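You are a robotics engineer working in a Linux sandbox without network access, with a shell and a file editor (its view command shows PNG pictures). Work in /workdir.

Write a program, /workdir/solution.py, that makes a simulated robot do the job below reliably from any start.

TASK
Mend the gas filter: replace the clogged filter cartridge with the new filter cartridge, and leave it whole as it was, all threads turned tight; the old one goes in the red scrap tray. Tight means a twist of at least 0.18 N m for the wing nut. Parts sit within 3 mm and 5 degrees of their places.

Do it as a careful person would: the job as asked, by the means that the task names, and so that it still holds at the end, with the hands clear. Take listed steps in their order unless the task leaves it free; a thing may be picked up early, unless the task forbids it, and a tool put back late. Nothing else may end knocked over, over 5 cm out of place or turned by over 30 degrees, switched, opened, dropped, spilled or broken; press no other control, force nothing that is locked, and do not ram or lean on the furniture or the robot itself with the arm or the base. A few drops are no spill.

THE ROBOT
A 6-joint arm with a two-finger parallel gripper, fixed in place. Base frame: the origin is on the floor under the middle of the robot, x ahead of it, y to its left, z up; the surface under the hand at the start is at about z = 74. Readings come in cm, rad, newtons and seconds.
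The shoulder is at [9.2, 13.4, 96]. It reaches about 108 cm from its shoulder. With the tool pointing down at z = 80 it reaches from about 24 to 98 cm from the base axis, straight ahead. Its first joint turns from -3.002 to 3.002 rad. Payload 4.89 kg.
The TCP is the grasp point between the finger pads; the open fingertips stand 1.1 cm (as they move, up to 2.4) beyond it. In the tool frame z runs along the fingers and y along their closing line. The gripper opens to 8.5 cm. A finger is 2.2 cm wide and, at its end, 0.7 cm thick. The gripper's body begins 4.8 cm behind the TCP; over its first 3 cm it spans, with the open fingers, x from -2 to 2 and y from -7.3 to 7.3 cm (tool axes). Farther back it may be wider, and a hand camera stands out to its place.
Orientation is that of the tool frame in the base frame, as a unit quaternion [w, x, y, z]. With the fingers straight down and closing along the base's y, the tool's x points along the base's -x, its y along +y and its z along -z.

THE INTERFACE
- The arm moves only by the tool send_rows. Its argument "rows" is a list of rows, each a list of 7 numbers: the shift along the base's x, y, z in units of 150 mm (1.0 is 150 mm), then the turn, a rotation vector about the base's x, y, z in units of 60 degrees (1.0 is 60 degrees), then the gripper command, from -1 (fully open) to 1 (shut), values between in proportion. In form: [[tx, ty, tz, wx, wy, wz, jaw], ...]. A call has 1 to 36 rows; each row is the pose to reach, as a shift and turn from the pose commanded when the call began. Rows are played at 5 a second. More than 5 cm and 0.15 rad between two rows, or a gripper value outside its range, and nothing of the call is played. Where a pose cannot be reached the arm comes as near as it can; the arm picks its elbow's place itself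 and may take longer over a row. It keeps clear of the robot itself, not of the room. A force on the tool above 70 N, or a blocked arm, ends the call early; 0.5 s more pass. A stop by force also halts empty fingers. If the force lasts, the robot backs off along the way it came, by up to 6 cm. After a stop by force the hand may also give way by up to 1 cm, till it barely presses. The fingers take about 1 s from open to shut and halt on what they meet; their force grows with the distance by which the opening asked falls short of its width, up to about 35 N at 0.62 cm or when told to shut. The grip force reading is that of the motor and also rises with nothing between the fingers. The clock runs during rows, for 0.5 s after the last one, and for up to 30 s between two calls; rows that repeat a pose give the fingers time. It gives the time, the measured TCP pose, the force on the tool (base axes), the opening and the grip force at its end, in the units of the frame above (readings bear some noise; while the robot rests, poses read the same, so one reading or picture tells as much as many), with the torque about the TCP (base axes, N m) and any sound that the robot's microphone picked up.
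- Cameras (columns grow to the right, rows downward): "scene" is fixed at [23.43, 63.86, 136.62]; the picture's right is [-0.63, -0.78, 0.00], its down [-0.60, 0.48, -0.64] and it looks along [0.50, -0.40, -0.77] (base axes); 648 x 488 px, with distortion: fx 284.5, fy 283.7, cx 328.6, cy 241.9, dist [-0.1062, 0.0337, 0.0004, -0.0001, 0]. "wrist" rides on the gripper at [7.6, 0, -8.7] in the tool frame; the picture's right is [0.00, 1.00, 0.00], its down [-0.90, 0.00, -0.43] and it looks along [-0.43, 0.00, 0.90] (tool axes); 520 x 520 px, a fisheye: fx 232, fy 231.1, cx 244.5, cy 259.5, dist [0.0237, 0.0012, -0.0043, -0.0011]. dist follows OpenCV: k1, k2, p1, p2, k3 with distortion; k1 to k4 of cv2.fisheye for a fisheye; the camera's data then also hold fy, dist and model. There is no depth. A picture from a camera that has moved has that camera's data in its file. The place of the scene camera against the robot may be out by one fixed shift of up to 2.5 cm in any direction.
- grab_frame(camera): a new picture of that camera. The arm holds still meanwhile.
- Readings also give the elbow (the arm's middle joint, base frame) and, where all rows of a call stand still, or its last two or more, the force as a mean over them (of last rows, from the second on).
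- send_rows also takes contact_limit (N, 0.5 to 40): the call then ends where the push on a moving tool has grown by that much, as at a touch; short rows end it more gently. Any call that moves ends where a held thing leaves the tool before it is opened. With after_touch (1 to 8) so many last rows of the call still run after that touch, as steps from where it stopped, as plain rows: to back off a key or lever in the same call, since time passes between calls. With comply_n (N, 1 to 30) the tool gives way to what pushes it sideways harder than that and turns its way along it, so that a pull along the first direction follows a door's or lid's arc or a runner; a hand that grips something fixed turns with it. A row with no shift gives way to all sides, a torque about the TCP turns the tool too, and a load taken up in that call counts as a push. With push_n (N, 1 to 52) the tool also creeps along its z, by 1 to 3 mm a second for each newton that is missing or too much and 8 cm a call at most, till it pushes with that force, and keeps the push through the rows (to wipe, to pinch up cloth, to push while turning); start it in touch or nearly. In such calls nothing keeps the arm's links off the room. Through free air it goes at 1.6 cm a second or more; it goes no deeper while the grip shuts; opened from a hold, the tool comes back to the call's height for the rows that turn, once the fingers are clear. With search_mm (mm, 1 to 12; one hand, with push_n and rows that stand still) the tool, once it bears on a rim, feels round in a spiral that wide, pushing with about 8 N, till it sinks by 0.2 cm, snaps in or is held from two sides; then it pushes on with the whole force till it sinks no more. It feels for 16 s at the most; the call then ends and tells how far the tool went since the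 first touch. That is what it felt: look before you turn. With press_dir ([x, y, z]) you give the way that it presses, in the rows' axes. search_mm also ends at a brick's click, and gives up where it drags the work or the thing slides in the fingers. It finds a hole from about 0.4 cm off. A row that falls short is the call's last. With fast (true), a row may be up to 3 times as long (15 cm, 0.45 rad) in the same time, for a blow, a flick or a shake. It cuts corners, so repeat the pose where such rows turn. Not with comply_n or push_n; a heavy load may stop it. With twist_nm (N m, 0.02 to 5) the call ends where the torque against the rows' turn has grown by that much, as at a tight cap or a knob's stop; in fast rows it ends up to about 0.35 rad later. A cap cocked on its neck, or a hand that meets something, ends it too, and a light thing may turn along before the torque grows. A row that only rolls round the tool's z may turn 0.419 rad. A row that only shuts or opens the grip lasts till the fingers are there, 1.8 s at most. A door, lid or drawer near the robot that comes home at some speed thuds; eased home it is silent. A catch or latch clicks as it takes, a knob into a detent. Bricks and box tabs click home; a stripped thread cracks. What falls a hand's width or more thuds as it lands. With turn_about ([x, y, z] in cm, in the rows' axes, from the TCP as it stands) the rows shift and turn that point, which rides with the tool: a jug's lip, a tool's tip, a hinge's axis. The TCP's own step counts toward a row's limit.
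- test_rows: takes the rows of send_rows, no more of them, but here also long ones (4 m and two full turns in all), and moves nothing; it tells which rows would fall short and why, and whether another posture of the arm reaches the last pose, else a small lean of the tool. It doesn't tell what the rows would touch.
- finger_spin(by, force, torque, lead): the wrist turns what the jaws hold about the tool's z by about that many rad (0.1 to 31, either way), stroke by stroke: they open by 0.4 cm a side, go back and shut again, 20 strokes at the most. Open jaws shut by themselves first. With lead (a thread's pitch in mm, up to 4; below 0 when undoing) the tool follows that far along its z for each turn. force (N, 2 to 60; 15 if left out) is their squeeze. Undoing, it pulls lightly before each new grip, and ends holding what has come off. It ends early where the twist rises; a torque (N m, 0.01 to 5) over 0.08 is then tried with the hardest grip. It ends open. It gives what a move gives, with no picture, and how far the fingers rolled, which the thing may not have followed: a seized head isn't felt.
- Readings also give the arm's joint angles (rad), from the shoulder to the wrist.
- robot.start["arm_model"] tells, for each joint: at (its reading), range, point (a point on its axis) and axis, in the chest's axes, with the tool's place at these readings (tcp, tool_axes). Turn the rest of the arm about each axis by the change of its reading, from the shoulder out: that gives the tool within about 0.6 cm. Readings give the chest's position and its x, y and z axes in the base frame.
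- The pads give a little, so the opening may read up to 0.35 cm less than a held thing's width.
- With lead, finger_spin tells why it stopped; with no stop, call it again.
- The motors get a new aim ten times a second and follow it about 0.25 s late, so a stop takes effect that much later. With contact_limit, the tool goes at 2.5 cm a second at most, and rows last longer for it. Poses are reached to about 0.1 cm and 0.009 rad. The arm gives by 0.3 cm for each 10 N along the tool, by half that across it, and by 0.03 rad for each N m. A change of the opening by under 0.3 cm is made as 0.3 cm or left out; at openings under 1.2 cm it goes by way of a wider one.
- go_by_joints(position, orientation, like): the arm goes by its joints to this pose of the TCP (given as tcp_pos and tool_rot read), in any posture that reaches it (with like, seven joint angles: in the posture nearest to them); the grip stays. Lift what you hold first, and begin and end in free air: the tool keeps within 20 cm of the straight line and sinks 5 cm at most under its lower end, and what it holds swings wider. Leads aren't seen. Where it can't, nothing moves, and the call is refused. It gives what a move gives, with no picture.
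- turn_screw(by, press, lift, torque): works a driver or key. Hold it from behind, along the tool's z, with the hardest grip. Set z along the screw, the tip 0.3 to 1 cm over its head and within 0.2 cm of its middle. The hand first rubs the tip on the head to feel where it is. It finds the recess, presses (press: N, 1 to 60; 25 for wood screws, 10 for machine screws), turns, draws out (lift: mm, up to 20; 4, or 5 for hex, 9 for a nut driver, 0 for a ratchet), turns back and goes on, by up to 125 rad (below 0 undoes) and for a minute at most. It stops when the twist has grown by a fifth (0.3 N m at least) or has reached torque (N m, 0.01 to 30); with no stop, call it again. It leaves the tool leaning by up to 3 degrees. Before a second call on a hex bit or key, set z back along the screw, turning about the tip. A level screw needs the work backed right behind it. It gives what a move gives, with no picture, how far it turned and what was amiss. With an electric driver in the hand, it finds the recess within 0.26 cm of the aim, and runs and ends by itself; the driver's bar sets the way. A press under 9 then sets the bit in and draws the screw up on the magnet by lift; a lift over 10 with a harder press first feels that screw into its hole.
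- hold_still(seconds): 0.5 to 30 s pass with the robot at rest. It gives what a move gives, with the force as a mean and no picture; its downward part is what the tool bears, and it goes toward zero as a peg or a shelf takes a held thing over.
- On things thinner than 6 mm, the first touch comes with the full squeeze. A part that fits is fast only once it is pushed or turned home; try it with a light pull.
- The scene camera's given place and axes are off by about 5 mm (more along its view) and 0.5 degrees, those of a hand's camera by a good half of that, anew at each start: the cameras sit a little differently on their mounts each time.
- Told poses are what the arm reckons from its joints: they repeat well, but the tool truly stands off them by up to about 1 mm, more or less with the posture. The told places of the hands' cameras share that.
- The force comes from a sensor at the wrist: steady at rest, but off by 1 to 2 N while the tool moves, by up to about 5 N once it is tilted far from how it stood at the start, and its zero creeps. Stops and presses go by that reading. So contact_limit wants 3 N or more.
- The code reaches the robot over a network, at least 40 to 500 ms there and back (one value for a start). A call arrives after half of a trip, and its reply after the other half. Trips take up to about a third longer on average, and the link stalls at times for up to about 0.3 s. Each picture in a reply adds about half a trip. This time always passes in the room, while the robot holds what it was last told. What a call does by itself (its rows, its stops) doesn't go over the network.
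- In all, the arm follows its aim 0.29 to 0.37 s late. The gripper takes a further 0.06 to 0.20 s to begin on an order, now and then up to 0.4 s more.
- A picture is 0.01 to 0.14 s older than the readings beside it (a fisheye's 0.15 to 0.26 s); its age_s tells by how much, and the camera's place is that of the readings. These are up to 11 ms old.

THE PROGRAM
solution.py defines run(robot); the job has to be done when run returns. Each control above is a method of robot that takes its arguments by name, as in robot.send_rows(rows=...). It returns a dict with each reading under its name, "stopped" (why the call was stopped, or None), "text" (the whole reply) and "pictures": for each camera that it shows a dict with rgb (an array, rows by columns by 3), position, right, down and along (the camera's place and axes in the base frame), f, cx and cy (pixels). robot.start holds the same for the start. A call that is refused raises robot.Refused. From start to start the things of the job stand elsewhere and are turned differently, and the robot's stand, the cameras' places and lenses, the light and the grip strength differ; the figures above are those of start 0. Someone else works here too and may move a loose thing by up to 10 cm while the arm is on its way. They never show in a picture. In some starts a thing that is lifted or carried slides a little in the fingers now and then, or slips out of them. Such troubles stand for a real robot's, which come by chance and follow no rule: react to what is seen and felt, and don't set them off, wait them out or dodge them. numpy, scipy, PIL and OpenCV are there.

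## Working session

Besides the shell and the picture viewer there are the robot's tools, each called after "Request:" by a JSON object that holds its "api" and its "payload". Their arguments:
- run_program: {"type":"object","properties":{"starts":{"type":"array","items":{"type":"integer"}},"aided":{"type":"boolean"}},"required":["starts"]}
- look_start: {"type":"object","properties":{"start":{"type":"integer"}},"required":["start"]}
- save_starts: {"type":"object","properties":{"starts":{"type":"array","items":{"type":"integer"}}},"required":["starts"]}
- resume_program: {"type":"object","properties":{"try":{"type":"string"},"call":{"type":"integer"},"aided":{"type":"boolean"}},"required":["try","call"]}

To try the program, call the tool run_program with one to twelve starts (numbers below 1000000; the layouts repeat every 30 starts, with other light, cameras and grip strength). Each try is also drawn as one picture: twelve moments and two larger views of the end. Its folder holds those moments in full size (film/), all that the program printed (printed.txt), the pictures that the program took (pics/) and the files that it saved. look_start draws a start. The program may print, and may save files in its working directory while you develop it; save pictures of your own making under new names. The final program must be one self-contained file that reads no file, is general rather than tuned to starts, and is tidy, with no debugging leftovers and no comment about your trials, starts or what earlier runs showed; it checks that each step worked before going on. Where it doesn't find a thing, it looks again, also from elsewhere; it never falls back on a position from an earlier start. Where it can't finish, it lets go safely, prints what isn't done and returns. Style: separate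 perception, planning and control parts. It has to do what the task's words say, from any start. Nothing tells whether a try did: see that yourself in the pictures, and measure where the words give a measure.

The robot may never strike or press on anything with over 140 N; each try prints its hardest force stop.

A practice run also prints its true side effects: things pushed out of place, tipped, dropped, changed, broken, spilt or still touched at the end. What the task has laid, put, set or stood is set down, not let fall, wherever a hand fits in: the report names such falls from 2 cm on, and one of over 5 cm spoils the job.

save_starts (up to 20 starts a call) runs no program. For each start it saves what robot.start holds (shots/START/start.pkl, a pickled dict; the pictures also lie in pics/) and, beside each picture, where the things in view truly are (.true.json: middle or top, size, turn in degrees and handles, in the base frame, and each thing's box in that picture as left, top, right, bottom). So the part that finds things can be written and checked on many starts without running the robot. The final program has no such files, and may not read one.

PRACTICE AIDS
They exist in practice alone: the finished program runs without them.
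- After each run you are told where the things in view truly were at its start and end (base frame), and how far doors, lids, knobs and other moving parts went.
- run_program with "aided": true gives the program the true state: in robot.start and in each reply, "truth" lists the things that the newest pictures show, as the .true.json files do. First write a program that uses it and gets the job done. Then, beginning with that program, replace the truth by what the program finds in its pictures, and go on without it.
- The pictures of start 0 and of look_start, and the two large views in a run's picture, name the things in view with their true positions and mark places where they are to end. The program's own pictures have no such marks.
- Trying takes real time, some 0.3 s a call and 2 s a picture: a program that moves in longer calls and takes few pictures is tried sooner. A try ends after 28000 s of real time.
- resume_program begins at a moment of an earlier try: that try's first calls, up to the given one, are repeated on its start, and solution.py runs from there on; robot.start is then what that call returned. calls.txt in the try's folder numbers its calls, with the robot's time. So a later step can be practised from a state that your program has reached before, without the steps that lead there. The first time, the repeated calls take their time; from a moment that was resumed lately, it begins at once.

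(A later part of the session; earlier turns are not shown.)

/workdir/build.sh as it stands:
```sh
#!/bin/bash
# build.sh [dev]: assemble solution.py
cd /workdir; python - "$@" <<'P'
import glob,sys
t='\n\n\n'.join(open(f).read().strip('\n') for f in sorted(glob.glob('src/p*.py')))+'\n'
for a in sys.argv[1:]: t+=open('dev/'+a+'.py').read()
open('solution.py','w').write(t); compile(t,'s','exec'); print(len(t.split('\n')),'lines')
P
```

```bash
cd /workdir; cat src/p0_head.py src/p2_plan.py
```

```text
"""Replace the clogged cartridge of the gas filter with the new one.

The filter is a stack on a centre post: cartridge, swarf catcher ring, bowl, wing nut.
The stack is taken down, the old cartridge is set in the scrap tray, and the stack is
built up again round the new one. A part that leaves the fingers is looked for, stood
upright if it has fallen over, and taken again.

Units are cm, rad, N and N m, in the base frame unless said otherwise.
"""
from contextlib import suppress
from dataclasses import dataclass, replace
from functools import cached_property
from itertools import product

import cv2
import numpy as np
from scipy.optimize import least_squares
from scipy.spatial.transform import Rotation

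# ======================================================================================
# The things of the job
# ======================================================================================

UP = np.array([0.0, 0.0, 1.0])
BENCH, GREY, BRASS, RED = range(4)      # colour classes

BENCH_Z = 74.0
STUD_TOP = 11.2                         # heights are above the bench
VALVE_RADIUS = 7.7
VALVE_BLOCKS = ((0.0, 12.4, 8.0, 0.6),  # plate, body, coil, pipe: middle, length, width, height
                (0.0, 6.4, 6.4, 4.7), (5.4, 4.4, 3.2, 4.0), (-4.6, 2.8, 1.4, 3.1))
TRAY_SIZE, TRAY_FLOOR = (14.0, 11.0, 3.0), 0.4
LEAFLET_SIZE = (42.0, 19.3, 26.5)
THREAD_PITCH = 0.125
WING_OUTLINE = ((0.8, 0.3), (1.45, 0.6), (2.0, 1.1), (2.2, 1.6), (2.1, 2.05), (1.7, 2.2), (1.15, 1.85), (0.8, 1.2))
WING_SPAN, WING_HEIGHT = 4.4, 2.2
FLAT_ANGLE = np.pi / 8                  # between the nut's wings and a flat of its hub
FINGER_WIDTH = 2.2
STANDING_TILT = 0.55                    # a part set down with less tilt settles upright


@dataclass(frozen=True)
class Part:
    """A round part; heights are above its own underside."""
    name: str
    radius: float
    height: float
    bore: float         # radius of the hole in its top
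    seat: float         # height of its underside above the bench, when in the filter
    width: float        # between the finger pads
    tips: float         # height of the fingertips when it is gripped
    top: tuple          # colour classes of its top and of its flank
    flank: tuple
    arcs: tuple         # edges that show well: (radius, height, "near" or "far" half)
    wings: tuple = ()

    @cached_property
    def pieces(self):
        """The corners of the convex pieces that it is made of."""
        body = cylinder(np.zeros(3), self.radius, self.height)
        wings = [np.array([(side * r, y, z) for r, z in self.wings for y in (-0.18, 0.18)])
                 for side in (1, -1) if self.wings]
        if self.height > self.radius or wings:
            return [body, *wings]
        walls = np.stack([body, cylinder(np.zeros(3), self.bore, self.height)]).reshape(4, -1, 3)
        return [np.roll(walls, -k, 1)[:, :3].reshape(-1, 3) for k in range(0, walls.shape[1], 2)]

    @cached_property
    def corners(self):
        return np.concatenate(self.pieces)

    @cached_property
    def middle(self):
        return self.corners[:, 2].max() / 2 * UP

    @cached_property
    def extent(self):
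        """The radius of a ball round its middle that holds it."""
        return float(np.linalg.norm(self.corners - self.middle, axis=1).max())


NUT = Part("wing nut", 0.88, 1.1, 0.42, 10.32, 1.66, 0.2, (GREY, BRASS), (),
           ((0.81, 1.14, "far"), (0.87, 0.02, "near"), (0.37, 1.21, "far"), (0.37, 1.16, "near")), WING_OUTLINE)
BOWL = Part("filter bowl", 2.7, 5.9, 0.47, 4.42, 5.4, 2.6, (BRASS,), (GREY, BRASS),
            ((2.65, 5.72, "far"), (2.63, 5.82, "near"), (2.72, 0.07, "near"),
             (0.39, 5.96, "near"), (0.4, 5.68, "far")))
RING = Part("swarf catcher ring", 1.5, 1.0, 0.75, 8.8, 3.0, 0.15, (GREY,), (GREY,),
            ((1.45, 1.03, "far"), (1.5, 0.12, "near"), (0.69, 0.95, "near"), (0.68, 0.93, "far")))
NEW_CARTRIDGE = Part("new filter cartridge", 1.9, 4.4, 0.75, 4.4, 3.75, 1.5, (GREY,), (BRASS,),
                     ((1.86, 4.45, "far"), (1.89, 4.24, "near"), (1.88, 0.07, "near"),
                      (0.71, 4.43, "near"), (0.68, 4.2, "far")))
OLD_CARTRIDGE = replace(NEW_CARTRIDGE, name="clogged filter cartridge", flank=(GREY, BRASS))


@dataclass(frozen=True)
class Placement:
    """Where a part is: the middle of its underside, and its axes; a nut's wings lie along the first."""
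    foot: np.ndarray
    axes: np.ndarray

    @classmethod
    def upright(cls, foot, wings=0.0):
        return cls(foot, Rotation.from_rotvec(wings * UP).as_matrix())

    @property
    def axis(self):
        return self.axes[:, 2]

    @property
    def wings(self):
        return direction(self.axes[:, 0])

    @property
    def tilt(self):
        return float(np.arccos(np.clip(self.axis[2], -1, 1)))

    def carry(self, points):
        """Points of the part's own frame, as they lie in this placement."""
        return self.foot + points @ self.axes.T

    def shifted(self, shift):
        return replace(self, foot=self.foot + shift)

    def end_for_end(self, part):
        """The part in the same room, the other way round."""
        return Placement(self.carry(part.height * UP), self.axes * [1.0, -1.0, -1.0])

    def underside(self, part):
        """The point below the part's middle that is level with its lowest corner."""
        return point(self.carry(part.middle), self.carry(part.corners)[:, 2].min())


@dataclass(frozen=True)
class Pose:
    """A pose of the tool: it faces along yaw, camera behind, fingers tipped forward by lean."""
    pos: np.ndarray
    yaw: float
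    lean: float = 0.0

    @cached_property
    def axes(self):
        turn = Rotation.from_euler("ZY", [self.yaw, -self.lean]).as_matrix()
        return turn * [-1.0, 1.0, -1.0]

    def at_height(self, z):
        return replace(self, pos=point(self.pos, z))

    def shifted(self, shift):
        return replace(self, pos=self.pos + shift)

    def towards(self, other, share):
        return Pose(self.pos + share * (other.pos - self.pos),
                    self.yaw + share * (other.yaw - self.yaw),
                    self.lean + share * (other.lean - self.lean))

    def steps_to(self, other, step, turn_step):
        """Evenly spaced poses up to other, at most step and turn_step apart."""
        turn = np.hypot(other.yaw - self.yaw, other.lean - self.lean)
        shares = even_shares(max(np.linalg.norm(other.pos - self.pos) / step, turn / turn_step))
        return [self.towards(other, float(share)) for share in shares[:, 0]]


@dataclass(frozen=True)
class Hold:
    """How a part sits between the finger pads."""
    part: Part
    inside: Placement   # in the tool frame
    lean: float         # the tool's lean at which the part is to be set down

    @classmethod
    def between(cls, part, place, pose):
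        """The hold that a tool at pose has on a part at place."""
        return cls(part, Placement((place.foot - pose.pos) @ pose.axes, pose.axes.T @ place.axes), pose.lean)

    def placement(self, pose):
        return Placement(pose.pos + pose.axes @ self.inside.foot, pose.axes @ self.inside.axes)

    @property
    def stands(self):
        """Whether the part will come to stand upright when it is set down."""
        return self.placement(Pose(UP, 0.0, self.lean)).tilt < STANDING_TILT

    def underside(self, pose):
        return self.placement(pose).underside(self.part)

    def pose_for(self, foot, yaw):
        """The tool's pose that has the part's underside at foot."""
        pose = Pose(foot, yaw, self.lean)
        return pose.shifted(foot - self.underside(pose))

    def sunk(self, distance):
        """The hold after the part has slid down along its axis."""
        return replace(self, inside=self.inside.shifted(-distance * self.inside.axis))


class JobError(Exception):
    """The job cannot go on."""


class NoWay(JobError):
    """The hand cannot get to where it is wanted."""


class PartLost(Exception):
    """The part is not where it was thought to be."""


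def point(xy, z):
    return np.array([xy[0], xy[1], z], float)


def heading(angle):
    """Level unit vectors at these angles."""
    return np.stack([np.cos(angle), np.sin(angle), np.zeros_like(angle, float)], -1)


def direction(vector):
    return float(np.arctan2(vector[1], vector[0]))


def unit(vectors):
    return vectors / np.maximum(np.linalg.norm(vectors, axis=-1, keepdims=True), 1e-9)


def level_distance(a, b):
    return np.linalg.norm(np.asarray(a)[..., :2] - np.asarray(b)[..., :2], axis=-1)


def wrap(angle, period=2 * np.pi):
    return (angle + period / 2) % period - period / 2


def even_shares(steps):
    """A column of shares that rise evenly to 1, in at least so many steps."""
    count = max(1, int(np.ceil(steps)))
    return np.arange(1, count + 1)[:, None] / count


def cylinder(foot, radius, height):
    rim = foot + radius * heading(np.linspace(0, 2 * np.pi, 16, endpoint=False))
    return np.concatenate([rim, rim + height * UP])


def block(foot, turn, middle, length, width, height):
    """The corners of a block that stands on the line through foot, its middle this far along it."""
    corners = product((middle - length / 2, middle + length / 2), (-width / 2, width / 2), (0.0, height))
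    return Placement.upright(foot, turn).carry(np.array(list(corners)))


def valve_pieces(foot, turn):
    return [block(foot, turn, *sizes) for sizes in VALVE_BLOCKS]


def fingertip_reach(opening):
    """How far the fingertips stand beyond the TCP; they swing on parallel links."""
    return np.sqrt(5.715 ** 2 - (opening / 2 - 0.45) ** 2) - 3.3
# ======================================================================================
# Planning
# ======================================================================================

FULL_OPENING = 8.5
OVERLOOK_Z = BENCH_Z + 33.0     # the hand clears everything on the bench at this height
HOVER_HEIGHT = 7.3              # whatever moves sideways stays this far above the bench
CAMERA_PLACE = (7.6, 0.0, -8.7)  # in the tool frame
MAX_STRETCH = 0.985
WRIST_RADIUS = 28.0             # the wrist and the fingers keep this far from the robot's axis
FINGER_RADIUS = 18.0
ROLL_LIMIT = 2.95
LEANS = np.radians(np.arange(-55, 36, 5))       # beyond these, the wrist or camera nears the bench


class ArmShape:
    """The arm's geometry, as far as reach and clearance need it."""

    def __init__(self, start):
        model, chest = start["arm_model"], np.array(start["chest axes"])
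        points = start["chest position"] + np.array(model["point"] + [model["tcp"]]) @ chest
        axes = np.array(model["axis"]) @ chest

        def gap(joint, other):
            return np.linalg.norm(np.cross(points[other] - points[joint], axes[joint]))

        self.base = point(points[0], points[1, 2])
        self.side = (points[6] - points[0]) @ axes[1]
        self.links = gap(1, 3) + gap(3, 4)
        self.wrist_link = abs((points[6] - points[5]) @ axes[5])
        self.tool_length = gap(5, 7)

    def bearing(self, place):
        return direction(place - self.base)

    def posture(self, pose):
        """How far the arm is stretched (1 is straight), its last joint, and its wrist's joints."""
        along = pose.axes[:, 2]
        wrist = pose.pos - self.tool_length * along
        swing = self.bearing(wrist) - np.arcsin(min(1.0, self.side / level_distance(wrist, self.base)))
        across = heading(swing + np.pi / 2)
        link = unit(np.cross(along, across))
        knuckle = wrist - self.wrist_link * link
        forearm_end = knuckle - self.side * across
        stretch = np.linalg.norm(forearm_end - self.base) / self.links
        roll = swing - pose.yaw + wrap(direction(link @ pose.axes * [-1, 1, 1]) - swing + pose.yaw)
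        return stretch, roll, np.array([wrist, knuckle, forearm_end])

    def reaches(self, pose):
        stretch, roll, joints = self.posture(pose)
        return (stretch < MAX_STRETCH and abs(roll) < ROLL_LIMIT + 0.01
                and (level_distance([pose.pos, joints[0]], self.base) > [FINGER_RADIUS, WRIST_RADIUS]).all())

    def off_body(self, pose):
        """A pose with the fingers down, moved outwards if it is too near to the robot's body."""
        missing = max(0.0, WRIST_RADIUS + 1.0 - level_distance(pose.pos, self.base))
        return pose.shifted(missing * heading(self.bearing(pose.pos)))

    def room_to_turn(self, pose, way):
        """How far the tool can still turn this way (1 or -1) about the vertical."""
        return ROLL_LIMIT + way * self.posture(pose)[1]

    def hull(self, pose, opening):
        """Middles and radii of balls that cover the fingers, gripper, camera and wrist."""
        half, tip = opening / 2, fingertip_reach(opening)
        pair = [(x, half + 0.35, tip - back, 0.45) for x in (-0.75, 0.75) for back in (0.4, 1.5)]
        pair += [(0, half + 1.3, tip - 3.6, 1.6), (0, 5.2, -6.3, 2.4)]
        body = [(0, 0, -7, 2.3), (0, 0, -10, 4.2), (0, 0, -14, 4.5), (0, 0, -19, 5.0), (8.3, 0, -10, 3.2)]
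        balls = np.array(pair + [(x, -y, z, r) for x, y, z, r in pair] + body)
        middles = np.concatenate([pose.pos + balls[:, :3] @ pose.axes.T, self.posture(pose)[2]])
        return middles, np.append(balls[:, 3], [6.0, 6.0, 6.5])


def outside(*gaps):
    """Distance from a solid, given the distances from its bounds that are square to each other."""
    gaps = np.stack(gaps)
    return np.linalg.norm(np.maximum(gaps, 0), axis=0) + np.minimum(gaps.max(0), 0)


def approach_opening(part):
    return min(FULL_OPENING, max(part.width + 2.6, WING_SPAN + 1.2))


def pad_pose(target, depth, yaw, lean, width):
    """The pose in which the pads reach depth below target, and have it in their middle at that level."""
    slope, side = max(abs(np.tan(lean)), 1e-6), np.copysign(1.0, lean)
    chord = min(depth / slope + depth * slope, FINGER_WIDTH / np.cos(lean))
    corner = Pose(target - depth * UP + side * (depth * slope - chord / 2) * heading(yaw), float(yaw), float(lean))
    return corner.shifted(-corner.axes @ [side * FINGER_WIDTH / 2, 0.0, fingertip_reach(width)])


def grip_pose(part, foot, yaw, lean=0.0):
    """The pose that has the pads on a part standing at foot."""
    depth = (part.height - part.tips) / 2
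    return pad_pose(foot + (part.tips + depth) * UP, depth, yaw, lean, part.width)


def pinch(part, place, yaw):
    """The point between the pads' contacts with a part in any attitude, and its width there."""
    corners = place.carry(part.corners)
    across = corners @ heading(yaw + np.pi / 2)
    contacts = np.array([corners[np.abs(across - end) < 0.2].mean(0) for end in (across.min(), across.max())])
    return point(contacts.mean(0), max(contacts[:, 2].min() - 0.2, corners[:, 2].min() + 0.04)), float(np.ptp(across))


def righted(hold):
    """The hold with the lean that stands the part up, or else lays it down; and the cost of that."""
    def tilt(lean):
        return hold.placement(Pose(UP, 0.0, lean)).tilt

    def cost(lean):
< truncated lines 368-417 >
... np.array([(x, side * (width / 2 + 2.0), z) for x, z in section for side in (1, -1)])))
        return pieces

    # ---- Clearance -------------------------------------------------------------------

    def distance(self, points, ignore=()):
        """From each point to the nearest thing but the parts in ignore."""
        height = points[..., 2] - BENCH_Z
        gaps = [np.full(height.shape, 99.0)]
        if self.filter is not None:
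            off_axis = level_distance(points, self.filter)
            gaps.append(outside(off_axis - 0.7, height - STUD_TOP))
            if self.valve_turn is None:
                gaps.append(outside(off_axis - VALVE_RADIUS, height - VALVE_BLOCKS[1][3]))
            else:
                x, y = ((points - self.filter) @ heading(self.valve_turn + turn) for turn in (0.0, np.pi / 2))
                gaps += [outside(np.abs(x - middle) - length / 2, np.abs(y) - width / 2, height - top)
                         for middle, length, width, top in VALVE_BLOCKS]
        if self.tray is not None:
            gaps.append(outside(np.abs(self.beyond_tray(points) + 0.2) - 0.3, height - TRAY_SIZE[2]))
        if self.leaflet is not None:
            (foot, behind), (width, depth, tall) = self.leaflet, LEAFLET_SIZE
            back, side = ((points - foot) @ heading(behind + turn) for turn in (0.0, np.pi / 2))
            face = (height * depth / 2 - back * tall) / np.hypot(tall, depth / 2)
            section = np.maximum.reduce([face, height - tall, back - depth])
            gaps.append(outside(section - 1.0, np.abs(side) - width / 2 - 4.0))
        for part, place in (*self.stack.items(), *self.loose.items()):
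            if part not in ignore:
                corners, middle = place.carry(part.corners), place.carry(part.middle)
                gaps.append(outside(level_distance(points, middle) - level_distance(corners, middle).max(),
                                    points[..., 2] - corners[:, 2].max()))
        return np.min(gaps, 0)

    def clearance(self, poses, opening, hold=None, ignore=()):
        """The least gap round the hand and what it holds at these poses; -inf if out of reach."""
        if not all(self.shape.reaches(pose) for pose in poses):
            return -np.inf
        middles, radii = map(np.array, zip(*(self.shape.hull(pose, opening) for pose in poses)))
        gap = min((self.distance(middles, ignore) - radii).min(),
                  (middles[..., 2] - radii - BENCH_Z)[radii > 2].min())
        if self.bench is not None:
            gap = min(gap, (self.bench.within_walls(middles, self.shape.base) - radii).min())
        if hold is not None:
            corners = np.array([hold.placement(pose).carry(hold.part.corners) for pose in poses])
            gap = min(gap, self.distance(corners, ignore).min())
        return float(gap)

    # ---- Routes and viewpoints -------------------------------------------------------

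    def ways(self, start, goal):
        """Ways from start to goal: straight; then up, over and down; then also drawn towards or from the base."""
        def drawn_in(pose, z, distance):
            return pose.shifted(-distance * heading(self.shape.bearing(pose.pos))).at_height(z)

        yield [start, goal]
        for inward in (0.0, 8.0, 16.0, 26.0, -8.0, -16.0):
            for z in np.arange(max(start.pos[2], goal.pos[2]), OVERLOOK_Z + 4, 3.0):
                first, last = drawn_in(start, z, inward), drawn_in(goal, z, inward)
                middle = first.towards(last, 0.5)
                yield [start, first, last, goal]
                yield [start, start.at_height(z), drawn_in(middle, z, np.copysign(8.0, inward)),
                       goal.at_height(z), goal]
                if inward:
                    yield [start, first, replace(middle, lean=0.0), last, goal.shifted(5.0 * UP), goal]

    def route(self, start, goal, opening, hold=None):
        """The corners of the first way from start to goal that is clear."""
        ends = min(self.clearance([end], opening, hold) for end in (start, goal))
        wanted, best = np.clip(ends - 0.3, -0.5, 2.0), (min(-0.5, ends - 0.3), None)
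        for way in self.ways(start, goal):
            poses = [pose for a, b in zip(way, way[1:]) for pose in a.steps_to(b, 1.5, 0.15)]
            gap = self.clearance(poses, opening, hold)
            if gap > best[0]:
                best = (gap, way[1:])
            if gap >= wanted:
                break
        if best[1] is None:
            raise NoWay("there is no clear way for the hand")
        return best[1]

    def headroom(self, pose, opening, hold=None):
        """The first pose straight above this one in which the hand is clear of everything."""
        poses = [pose.shifted(rise * UP) for rise in np.arange(0.0, 20.0)]
        poses = [pose for pose in poses if pose.pos[2] > BENCH_Z + HOVER_HEIGHT + 2.0]
        return max(poses, key=lambda pose: min(1.2, self.clearance([pose], opening, hold)))

    def overlook(self, place, side=0.0, turn=0.0):
        """A pose high above place, or as near to it as the arm reaches."""
        bearing = self.shape.bearing(place)
        pose = Pose(point(place, OVERLOOK_Z) + side * heading(bearing + np.pi / 2), bearing + turn)
        while self.shape.posture(pose)[0] > 0.93:
            pose = pose.shifted(-heading(bearing))
        return pose

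    def filter_viewpoints(self, twist):
        """Clear poses that show the closed filter from all round and from above."""
        bearing, top = self.shape.bearing(self.filter), self.seat(NUT) + WING_HEIGHT * UP
        poses = []
        for yaw in bearing + twist + np.array([2.0, 0.0, -2.0]):
            poses += [Pose(top + 6.5 * UP + 6.0 * heading(yaw), yaw), Pose(top + 3.0 * UP, yaw)]
        return [pose for pose in poses if self.clearance([pose], FULL_OPENING) > 1.0]

    def viewpoints(self, place, height):
        """Clear poses that look down at place from up to three sides, from this height or more."""
        bearing, poses = self.shape.bearing(place), []
        for turns in ((2.0, 1.5, 1.0), (0.0, 0.4, -0.4), (-2.0, -1.5, -1.0)):
            options = (self.shape.off_body(Pose(place + rise * UP - back * heading(bearing + turn), bearing + turn))
                       for turn in turns for rise in height + np.arange(0, 13, 4) for back in (3.0, -3.0))
            poses.append(next((pose for pose in options if self.clearance([pose], FULL_OPENING) > 1.5), None))
        return [pose for pose in poses if pose]

    def next_lookout(self, near, visited):
        """The place over the known bench that is nearest to near and not yet searched, or None."""
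        grid = self.bench.grid
        wanted = (self.bench.inland(grid) > 9.0) & (np.abs(level_distance(grid, self.shape.base) - 65) < 29)
        for place in visited:
            wanted &= level_distance(grid, place) > 20.0
        return grid[wanted][level_distance(grid[wanted], near).argmin()] if wanted.any() else None

    def note_strange_things(self):
        grid = self.bench.grid
        self.strange = (self.bench.bare == 0) & (self.distance(grid) > 3.0) & (self.beyond_tray(grid) > 0)

    def is_familiar(self, place):
        """Whether anything unknown at place can only be a part that has got there since the survey."""
        near = level_distance(self.bench.grid, place) < 3.0
        return (self.strange[near] & (self.bench.inland(self.bench.grid[near]) > 1.0)).sum() < 0.1 * near.sum()

    def supports(self, part, place):
        """Whether a part could rest at place: on the bench, or else on the tray, the valve or another part."""
        underside = place.underside(part)
        touching = self.distance(place.carry(part.corners)).min() < 0.8
        return self.bench.inland(underside) > -0.5 and underside[2] < BENCH_Z + (5.5 if touching else 0.9)

    def neighbour(self, part, place):
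        """A loose part on the bench that stands too close to a part at place for the fingers, or None."""
        middle = place.carry(part.middle)
        return next((other for other, there in self.loose.items() if self.beyond_tray(there.foot) > 0
                     and level_distance(there.foot, middle) < part.extent + other.radius + 1.2), None)

    def viewpoint_of_top(self, part, place):
        """A clear pose that looks aslant at the top of a part in any attitude, or None."""
        top, bearing = place.carry(part.height * UP), self.shape.bearing(place.foot)
        turns = (0.0, 0.5, -0.5, 1.0, -1.0, 1.6, -1.6, 2.2, -2.2, 2.8)
        for rise, back, turn in product((9.5, 14.0), (6.0, 2.0, 10.0), turns):
            yaw = bearing + turn
            pose = self.shape.off_body(Pose(point(top, BENCH_Z + rise) - back * heading(yaw), yaw))
            slant = unit(pose.pos + pose.axes @ CAMERA_PLACE - top) @ place.axis
            if 0.5 < slant < 0.9 and self.clearance([pose], FULL_OPENING) > 1.5:
                return pose
        return None

    # ---- Grips and places ------------------------------------------------------------

    def approach_cost(self, part, pose, opening):
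        """What the lack of room costs on the way straight down to a grip; inf where there is none."""
        rising = [pose.shifted(rise * UP) for rise in (0, 1.5, 3, 6, 9, STUD_TOP + 2.5)]
        gap = self.clearance(rising, opening, ignore=(part,))
        return 1.5 * max(0.0, 2.5 - gap) ** 1.5 + 20.0 * max(0.0, -gap) if gap > -1.2 else np.inf

    def cheapest(self, part, options):
        """The best of options (cost, grip pose, opening, ...), once the room for each is counted."""
        best = (np.inf,)
        for option in sorted(options, key=lambda option: option[0]):
            if option[0] < best[0]:
                cost = option[0] + self.approach_cost(part, *option[1:3])
                if cost < best[0]:
                    best = (cost, *option[1:])
        if len(best) == 1:
            raise NoWay(f"the {part.name} cannot be reached")
        return best

    def choose_grip(self, part, place):
        """The best pose in which to grip a part that stands at place; None if there is no room."""
        bearing = self.shape.bearing(place.foot)
        if part is NUT:
            yaws = place.wings - FLAT_ANGLE + np.pi * np.arange(-2, 3)
        else:
            yaws = bearing + np.radians(np.arange(-165, 151, 15))
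        leans = np.radians(np.arange(-42, 43, 6) if part.tips > 1 else np.arange(-18, 19, 6))
        options = [(6.0 * abs(lean) + 0.5 * abs(yaw - bearing), grip_pose(part, place.foot, yaw, lean),
                    approach_opening(part)) for yaw in yaws for lean in leans]
        try:
            return self.cheapest(part, options)[1]
        except NoWay:
            return None

    def righting_grip(self, part, place, tried=()):
        """A grip on a part in any attitude: its cost, its pose, the opening to come with, and the hold.

        It is chosen so that the part can be set down upright, and unlike the poses tried.
        """
        bearing, steepness = self.shape.bearing(place.foot), abs(place.axis[2])
        if steepness > 0.94:
            square, spacing = place.wings, np.pi / (2 if part is NUT else 12)
        else:
            square, spacing = direction(place.axis), np.pi / 2
        options = []
        for yaw in bearing + wrap(square + np.arange(0, 2 * np.pi - 0.01, spacing) - bearing + 0.2) - 0.2:
            target, width = pinch(part, place, yaw)
            room = target[2] - max(BENCH_Z, place.underside(part)[2])
            askew = steepness * abs(place.axis @ heading(yaw + np.pi / 2))      # 0 where the pads lie flat on it
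            for lean in LEANS:
                deep = min(room, 1.2 * np.cos(lean) + FINGER_WIDTH / 2 * abs(np.sin(lean)))
                for depth in (deep, deep - 0.55):
                    pose = pad_pose(target, depth, yaw, lean, width)
                    hold, cost = righted(Hold.between(part, place, pose))
                    cost += 2.0 * abs(lean) + 0.2 * abs(yaw - bearing) + 3.0 * (deep - depth) + 10.0 * askew
                    cost += 3.0 * sum(level_distance(old.pos, pose.pos) < 2.5 and abs(old.yaw - yaw) < 0.4
                                      for old in tried)
                    if depth > -0.1 and width < FULL_OPENING - 1.0:
                        options.append((cost, pose, min(FULL_OPENING, width + 1.2), hold))
        return self.cheapest(part, options)

    def carrying_yaw(self, hold, foot, height, near):
        """The yaw nearest to near at which the hand has room to lower the part from height onto foot.

        A part that will not stand upright is laid so that it can be righted from there.
        """
        ignore = tuple(self.stack) if level_distance(foot, self.filter) < 1.0 else ()

        def cost(yaw):
            poses = [hold.pose_for(point(foot, z), yaw) for z in (foot[2], BENCH_Z + height)]
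            gap = self.clearance(poses, approach_opening(hold.part), ignore=ignore)
            return abs(yaw - near) + 4.0 * max(0.0, 2.0 - gap)

        def cost_of_righting(yaw):
            try:
                return self.righting_grip(hold.part, hold.placement(hold.pose_for(foot, yaw)))[0]
            except NoWay:
                return 99.0

        costs = {float(yaw): cost(yaw) for yaw in near + np.radians(np.arange(-345, 346, 15))}
        yaws = [yaw for yaw in sorted(costs, key=costs.get) if np.isfinite(costs[yaw])]
        if not yaws:
            raise JobError(f"the place for the {hold.part.name} cannot be reached")
        if hold.stands:
            return yaws[0]
        return min(yaws[::2], key=lambda yaw: 0.5 * costs[yaw] + cost_of_righting(yaw))

    def nut_grip(self, foot, wings, way):
        """The pose on the flats of the nut's hub that leaves most room to turn it this way."""
        poses = [grip_pose(NUT, foot, wings + way * FLAT_ANGLE + k * np.pi) for k in range(-3, 4)]
        return max(filter(self.shape.reaches, poses), key=lambda pose: self.shape.room_to_turn(pose, way))

    def parking_spot(self, elbow_room, avoid=()):
        """A bare place near the filter and in easy reach, if possible with elbow_room round it."""
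        grid, bare = self.bench.grid, self.bench.room
        gap = np.minimum.reduce([self.distance(grid + 0.5 * UP) - 1.0, self.beyond_tray(grid) - 1.0,
                                 *(level_distance(grid, foot) - 2.0 for foot in avoid)])
        room, radius = np.minimum(bare, gap), level_distance(grid, self.shape.base)
        cost = (level_distance(grid, self.filter) + 6.0 * np.maximum(0, 7.0 - room)
                + 2.0 * np.maximum(0, elbow_room - gap) + 1.5 * np.maximum(0, np.abs(radius - 58) - 18))
        if self.leaflet is not None:
            foot, behind = self.leaflet
            cost += np.maximum(0, (grid - foot) @ heading(behind) + 14)
        best = np.unravel_index(cost.argmin(), cost.shape)
        if room[best] < 3.5:
            raise JobError("there is no free place on the bench")
        return grid[best]
```

```bash
cd /workdir; ./build.sh; grep -n -i -E "truth|open\(|pickle|import " solution.py | head -20; cat src/p3_ctrl.py
```

```text
2065 lines
10:from contextlib import suppress
11:from dataclasses import dataclass, replace
12:from functools import cached_property
13:from itertools import product
15:import cv2
16:import numpy as np
17:from scipy.optimize import least_squares
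18:from scipy.spatial.transform import Rotation
# ======================================================================================
# Control
# ======================================================================================

ROW_SHIFT, ROW_TURN, ROWS_PER_CALL = 15.0, np.radians(60), 36
TOUCH = 4.0     # the push, in N, that counts as a contact


class Arm:
    """Moves the arm and fingers, and keeps track of the pose that was last commanded."""

    def __init__(self, robot):
        self.robot = robot
        self.reading = robot.start
        self.opening = FULL_OPENING
        self.resync()

    # ---- Readings --------------------------------------------------------------------

    @property
    def tool_axes(self):
        return Rotation.from_quat(np.roll(self.reading["tool_rot"], -1)).as_matrix()

    @property
    def measured(self):
        axes, joints = self.tool_axes, self.reading["joint angles"]
        rough = joints[0] - joints[-1]
        yaw = rough + wrap(np.arctan2(-axes[0, 1], axes[1, 1]) - rough)
        return Pose(np.array(self.reading["tcp_pos"], float), float(yaw), float(np.arctan2(-axes[2, 0], -axes[2, 2])))

    @property
    def upward_force(self):
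        return self.reading.get("mean force", self.reading["force"])[2]

    @property
    def pressed(self):
        """Whether the hand at rest bears on something."""
        return np.linalg.norm(self.reading["force"]) > 15.0

    @property
    def twist(self):
        """Torque against tightening."""
        return self.reading["ft_torque"][2]

    @property
    def width(self):
        return self.reading["width"]

    @property
    def gripping(self):
        return self.width > self.opening + 0.3 and self.reading["gripper_force"] > 6

    def resync(self):
        self.pose, self.axes = self.measured, self.tool_axes

    # ---- Moves; each gives why it was stopped, or None -------------------------------

    def send(self, shifts, turns, **options):
        jaw = float(np.clip(1 - 2 * self.opening / FULL_OPENING, -1, 1))
        rows = [[*map(float, shift / ROW_SHIFT), *map(float, turn / ROW_TURN), jaw]
                for shift, turn in zip(shifts, turns)]
        self.reading = self.robot.send_rows(rows=rows, **options)
        return self.reading["stopped"] or ("out of reach" if "out of reach" in self.reading["text"] else None)

    def straighten(self):
        """Take out any sideways tilt that a stop has left the tool with."""
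        tilt = Rotation.from_matrix(self.pose.axes @ self.axes.T).as_rotvec()
        if np.linalg.norm(tilt) > 0.02:
            shares = even_shares(np.linalg.norm(tilt) / 0.1)
            self.send(shares * np.zeros(3), shares * tilt)
            self.axes = self.pose.axes

    def play(self, poses, **options):
        self.straighten()
        while poses:
            count = next((k for k, pose in enumerate(poses) if k == ROWS_PER_CALL
                          or abs(pose.yaw - self.pose.yaw) > 2.9), len(poses))
            batch, poses = poses[:count], poses[count:]
            stopped = self.send([pose.pos - self.pose.pos for pose in batch],
                                [Rotation.from_matrix(pose.axes @ self.axes.T).as_rotvec() for pose in batch],
                                **options)
            if stopped:
                self.resync()
                return stopped
            self.pose, self.axes = batch[-1], batch[-1].axes
        return None

    def move(self, *corners, step=3.0, rest=0, **options):
        """Straight lines through the corners, step cm a row; then rest rows of standing still."""
        poses = [self.pose]
        for corner in corners:
            poses += poses[-1].steps_to(corner, step, 0.125)
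        return self.play(poses[1:] + poses[-1:] * rest, **options)

    def roll(self, angle, rise=0.0, step=0.4, **options):
        """Turn about the vertical through the TCP."""
        shares = even_shares(abs(angle) / step)
        stopped = self.send(shares * rise * UP, shares * angle * UP, **options)
        if stopped:
            self.resync()
        else:
            self.pose = replace(self.pose.shifted(rise * UP), yaw=self.pose.yaw + angle)
            self.axes = Rotation.from_rotvec(angle * UP).as_matrix() @ self.axes
        return stopped

    def rest(self, rows=3):
        if self.send(np.zeros((rows, 3)), np.zeros((rows, 3))):
            self.resync()

    def set_opening(self, opening, rows=1):
        self.opening = opening
        self.rest(rows)

    def close_on(self, part):
        """Grip firmly; whether the part is then squarely between the pads."""
        self.set_opening(part.width - 1.0, rows=3)
        return self.gripping and abs(self.width - part.width) < 0.4

    def feel_for_hole(self, push):
        """Spiral on a rim until the held part sinks onto the post."""
        self.send(np.zeros((2, 3)), np.zeros((2, 3)), push_n=push, search_mm=5, press_dir=[0.0, 0.0, -1.0])
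        self.resync()

    def picture(self, camera):
        return self.robot.grab_frame(camera=camera)["pictures"][camera]
```

```bash
cd /workdir; sed -n 1,340p src/p4_job.py
```

```text
# ======================================================================================
# The job
# ======================================================================================

ATTEMPTS = 4
POST_MARGIN = 1.5       # between a carried part and the top of the stud
SEAT_TOLERANCE = 0.25
FINAL_TWIST = 0.33


class Job:
    def __init__(self, robot):
        self.robot = robot
        self.arm = Arm(robot)
        self.scene = Scene(ArmShape(robot.start))
        self.mount_error = np.zeros(3)
        self.wings = 0.0            # line of the nut's wings as the filter was found
        self.hold = None            # how the carried part sits
        self.sight_error = None     # how much too high the camera sees it; None if it is not upright
        self.lost_at = None         # where a part was last known to be
        self.tried_grips = []
        self.guesses = []           # places at which a lost part was only half seen
        self.moved_aside = set()

    # ---- Looking and getting about ---------------------------------------------------

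    def look(self):
        view = View(self.arm.picture("wrist"), (self.arm.measured.pos, self.arm.tool_axes), self.arm.width)
        view.correct(self.mount_error)
        return view

    def travel(self, goal, tries=3):
        """Go to a pose through free air, with or without a part."""
        arm = self.arm
        for _ in range(tries):
            corners = self.scene.route(arm.pose, goal, max(arm.width, arm.opening), self.hold)
            stopped = arm.move(*corners, step=2.5 if self.hold else 3.5, rest=2)
            self.check_grip()
            if not stopped and not arm.pressed:
                return
            arm.move(arm.pose.shifted(3.0 * UP), step=1.0)
        raise NoWay("the arm was stopped on its way")

    def look_from(self, pose):
        self.travel(pose)
        return self.look()

    def try_view(self, pose):
        """The view from pose; None if the hand does not get there at once."""
        try:
            self.travel(pose, tries=1)
        except NoWay:
            return None
        return self.look()

    def look_round(self, place, height):
        """Views of place from several sides."""
        poses = self.scene.viewpoints(place, height)
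        if poses and abs(poses[-1].yaw - self.arm.pose.yaw) < abs(poses[0].yaw - self.arm.pose.yaw):
            poses.reverse()
        self.arm.opening = FULL_OPENING
        return [view for view in map(self.try_view, poses) if view]

    def rise(self):
        """Straight up, until the open fingers are clear."""
        self.arm.move(self.scene.headroom(self.arm.pose, FULL_OPENING), step=1.5, rest=2)

    # ---- Survey ----------------------------------------------------------------------

    def spot_tray(self):
        """The rough place of the tray, which shows from afar and is close to the filter."""
        def views():
            yield View(self.robot.start["pictures"]["scene"])
            yield self.look()
            for yaw in (1.2, -1.2):
                yield self.look_from(replace(self.arm.pose, yaw=yaw, lean=0.3))
                yield View(self.arm.picture("scene"))

        for view in views():
            tray = find_tray(view, point([40, 0], BENCH_Z), 90, 1.0)
            if tray:
                return tray[0]
        raise JobError("the scrap tray was not found")

    def survey(self):
        """Find the filter, the tray, the leaflet, the new cartridge and the bare bench."""
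        scene, views = self.scene, []
        self.arm.move(self.arm.pose.at_height(max(self.arm.pose.pos[2], OVERLOOK_Z)))
        tray = self.spot_tray()
        for side, turn in ((0, 0), (12, 1.0), (-12, -1.0)):
            views.append(self.look_from(scene.overlook(tray, side, turn)))
            foot, score = best_place(views, filter_score, tray, 45, 0.7, 8.0 * UP)
            if score > 0.45:
                break
        if score < 0.3:
            raise JobError("the filter was not found")
        nearer = np.sign((tray - foot) @ heading(scene.shape.bearing(foot) + np.pi / 2))
        for side, turn in ((0, 0), (-12 * nearer, -0.7 * nearer)):
            views.append(self.look_from(scene.overlook(foot, side, turn)))
        scene.assume_closed(best_place(views[-2:], filter_score, foot, 4, 0.25, 8.0 * UP)[0])
        scene.tray = find_tray(views[0], tray, 20, 0.5) or (tray, 0.0)
        scene.leaflet = find_leaflet(views, scene.filter)
        scene.bench = BenchMap(scene.filter, views)
        scene.note_strange_things()
        place = self.locate(NEW_CARTRIDGE, views, scene.filter, 45) or self.search(NEW_CARTRIDGE, scene.filter)
        if place is None:
            raise JobError("the new filter cartridge was not found")
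        scene.loose[NEW_CARTRIDGE] = place
        scene.note_strange_things()

    def measure_filter(self):
        """Find the filter's axis, the nut's wings, the valve's turn and the wrist camera's mount error."""
        scene, views = self.scene, []
        for twist in (0.0, -0.6):
            views += [self.look_from(pose) for pose in scene.filter_viewpoints(twist)]
            mount_error, foot, agreeing = calibrate(views, scene.seat(BOWL))
            wings, contrast = wing_angle(views, point(foot, BENCH_Z + NUT.seat), BRASS)
            if agreeing >= 4 and contrast > 0.3:
                self.mount_error, self.wings = mount_error, wings
                scene.assume_closed(point(foot, BENCH_Z), wings)
                scene.valve_turn = find_valve_turn(views, scene.filter)
                return
        raise JobError("the filter could not be measured")

    # ---- Finding parts ---------------------------------------------------------------

    def locate(self, part, views, middle, reach):
        """Roughly where the views show the part standing on the bench near middle, or None."""
        others = [place.foot for other, place in self.scene.loose.items() if other is not part]

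        def free(feet):
            gaps = [level_distance(feet, foot) for foot in others]
            return np.min(gaps + [level_distance(feet, self.scene.filter) - 2.0], 0) > 2.5

        foot, score = best_place(views, lambda views, feet: standing_score(views, part, feet),
                                 point(middle, BENCH_Z), reach, min(0.4, part.radius / 5),
                                 np.array([(part.radius + part.bore) / 2, 0.0, part.height]), free)
        return Placement.upright(foot) if score > 0.35 else None

    def confirm(self, part, view, foot):
        """The placement of the part if the view shows it standing close to foot, or None."""
        foot, quality = refine_standing(view, part, foot, 0.8)
        wings, contrast = wing_angle([view], foot, BENCH) if part is NUT else (0.0, 1.0)
        return Placement.upright(foot, wings) if quality > 0.6 and contrast > 0.45 else None

    def find_on_filter(self, part):
        """Where the part is on the post, or the nut on the bowl's top; None if it is not there."""
        seat = self.scene.seat(part)
        views = self.look_round(self.scene.filter + STUD_TOP * UP, 5.0)
        place, quality = fit_on_post(views, part, seat)
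        if quality > 0.65 and place.tilt < 0.1 and level_distance(place.foot, seat) < 0.25:
            foot = point(seat, place.foot[2]) if place.foot[2] > seat[2] + SEAT_TOLERANCE else seat
            return Placement.upright(foot, wing_angle(views, foot, BRASS)[0] if part is NUT else 0.0)
        if part is NUT:
            known, top = self.scene.pieces(), cylinder(seat, BOWL.radius, 0.0)
            for spot in likely_spots(views, part, seat, 6.0, known, top, count=1):
                place, match = fit_silhouette(views, part, spot, known, top)
                return place if match > 0.55 else None
        return place if quality > 0.6 and part is not NUT else None

    def examine(self, part, spot, views):
        """The placement of the part that best explains what shows at spot, and how sure that is; 1 is enough."""
        scene = self.scene
        if not scene.is_familiar(spot):
            place, match = fit_silhouette(views, part, spot, scene.pieces())
            if match < 0.6 or not scene.supports(part, place):
                return None, 0.0
        views = self.look_round(spot, 9.0) or views
        for other, there in scene.loose.items():
            if level_distance(there.foot, spot) < 12.0:
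                found = (self.confirm(other, view, there.foot) for view in views)
                scene.loose[other] = next(filter(None, found), there)
        place, match = fit_silhouette(views, part, spot, scene.pieces())
        if not scene.supports(part, place):
            return None, 0.0
        return place, match / 0.55 if scene.is_familiar(place.underside(part)) else float(match > 0.75)

    def search(self, part, near):
        """Search the bench outwards from near for a part in any attitude; gives its placement, or None.

        Where nothing shows plainly, the best half-hidden sighting is given; but no place more than twice.
        """
        scene, visited, examined, sightings = self.scene, [], [], []
        for count in range(16):
            middle = scene.next_lookout(near, visited if count > 1 else [])
            if middle is None:
                break
            visited.append(middle)
            views = self.look_round(middle, 20.0)
            scene.bench.add(views)
            for spot in likely_spots(views, part, middle, 22.0, scene.pieces()) if views else ():
                if all(level_distance(spot, other) > 2.0 for other in examined):
                    examined.append(spot)
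                    place, sureness = self.examine(part, spot, views)
                    if sureness >= 1.0:
                        return place
                    if sureness > 0.45 and sum(level_distance(place.foot, old) < 3.0 for old in self.guesses) < 2:
                        sightings.append((sureness - 0.2 * (scene.beyond_tray(place.foot) < 0), place))
        if not sightings or len(self.guesses) > ATTEMPTS:
            return None
        place = max(sightings, key=lambda sighting: sighting[0])[1]
        self.guesses.append(place.foot)
        return place

    def right_way_round(self, place):
        """The placement of a fallen bowl, turned end for end if its closed end is the other one."""
        for end in (place, place.end_for_end(BOWL)):
            pose = self.scene.viewpoint_of_top(BOWL, end)
            view = pose and self.try_view(pose)
            if view:
                return end if hole_contrast(view, end) > 0.25 else end.end_for_end(BOWL)
        return place

    def find(self, part, near):
        """Find a part wherever it has got to from near."""
        for _ in range(2):
            place = self.find_on_filter(part) if level_distance(near, self.scene.filter) < 10.0 else None
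            if place:
                return place
            place = self.search(part, near)
            if place:
                return self.right_way_round(place) if part is BOWL else place
            near = self.scene.filter
        raise JobError(f"the {part.name} was not found")

    # ---- Gripping --------------------------------------------------------------------

    def check_grip(self):
        if self.hold and not self.arm.gripping:
            raise PartLost

    def take_hold(self, part, place):
        """Close on the part that stands at place and note how it sits."""
        arm, foot = self.arm, place.foot
        if not arm.close_on(part):
            raise PartLost
        view, wings = self.look(), place.wings
        if part in self.scene.loose:
            foot, _ = refine_standing(view, part, foot, 0.3)
        if part is NUT:
            wings = wing_angle([view], foot, BENCH if part in self.scene.loose else BRASS)[0]
        self.hold = Hold.between(part, Placement.upright(foot, wings), arm.measured)
        self.sight_error = fit_height(view, part, foot, -0.24, 0.24)[0][2] - foot[2]

    def watch_hold(self):
        """Look whether the carried part has slid down in the fingers."""
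        self.check_grip()
        if self.sight_error is not None:
            expected = self.hold.placement(self.arm.measured).foot + self.sight_error * UP
            foot, score = fit_height(self.look(), self.hold.part, expected, -1.6, 0.8)
            if score > 0.4 and abs(expected[2] - foot[2]) > 0.13:
                self.hold = self.hold.sunk(expected[2] - foot[2])

    def lift(self, height):
        """Raise the held part until its underside is this far above the bench."""
        self.scene.loose.pop(self.hold.part, None)
        self.scene.stack.pop(self.hold.part, None)
        for _ in range(3):
            missing = BENCH_Z + height - self.hold.underside(self.arm.pose)[2]
            if missing < 0.3:
                return
            stopped = self.arm.move(self.arm.pose.shifted(missing * UP), step=0.6, rest=2, contact_limit=15)
            self.check_grip()
            if stopped:
                raise PartLost
            self.watch_hold()

    def release(self):
        """Open the fingers gently and draw them away upwards."""
        arm, width = self.arm, self.arm.width
        opening = min(FULL_OPENING, max(width + 1.6, WING_SPAN + 1.2 if self.hold and self.hold.part is NUT else 0))
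        self.hold = None
        arm.set_opening(min(opening, width + 0.6))
        arm.set_opening(opening)
        self.rise()

    def let_go(self):
        """Free the hand wherever it is; what it still holds is first lowered until it touches."""
        arm = self.arm
        if arm.gripping:
            arm.move(arm.pose.at_height(BENCH_Z + 1.5), step=0.4, contact_limit=TOUCH)
        self.release()

    def pick_from_bench(self, part):
        arm, scene = self.arm, self.scene
        for _ in range(ATTEMPTS):
            expected = scene.loose[part]
            pose = scene.choose_grip(part, expected)
            if pose is None:
                break
            arm.opening = FULL_OPENING
            view = self.look_from(scene.headroom(pose.shifted((HOVER_HEIGHT - part.tips) * UP), FULL_OPENING))
            place = self.confirm(part, view, (self.locate(part, [view], expected.foot, 13) or expected).foot)
            if place is None:
                break
            scene.loose[part] = place
            if level_distance(place.foot, expected.foot) < 1.5:
                if self.descend_round(part, place):
                    self.take_hold(part, scene.loose[part])
                    self.lift(HOVER_HEIGHT)
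                    return
                self.rise()
        raise PartLost

    def descend_round(self, part, place):
        """Bring the open fingers down round a part; whether it then stands between them."""
        arm = self.arm
        pose = self.scene.choose_grip(part, place)
        if pose is None:
            raise PartLost
        arm.opening = approach_opening(part)
        self.travel(self.scene.headroom(pose.shifted((HOVER_HEIGHT - part.tips) * UP), arm.opening))
        if arm.move(pose, step=0.5, rest=2, contact_limit=TOUCH + 1):
            return False
        seen = self.confirm(part, self.look(), place.foot)
        if seen is None:
            return False
        self.scene.loose[part] = seen
        if part is NUT and abs(wrap(seen.wings - place.wings, np.pi)) > 0.3:
            return False
        arm.move(pose.shifted(seen.foot - place.foot), step=0.3)
        return True

    def pick_from_post(self, part):
        arm, scene, place = self.arm, self.scene, self.scene.stack[part]
        if part is NUT:
            pose = scene.nut_grip(place.foot, place.wings, 1)
        else:
            pose = grip_pose(part, place.foot, scene.shape.bearing(scene.filter))
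        arm.opening = approach_opening(part)
        self.travel(pose.at_height(max(pose.pos[2], BENCH_Z + STUD_TOP) + 3.5))
        if arm.move(pose, step=0.4, rest=3, contact_limit=TOUCH + 1):
            raise PartLost
        unloaded = arm.upward_force
        self.take_hold(part, place)
        if part is NUT:
            self.unscrew_nut(unloaded)
        self.lift(STUD_TOP + POST_MARGIN)

    # ---- Putting down; each tells whether the part is then where it was meant to go ----
```

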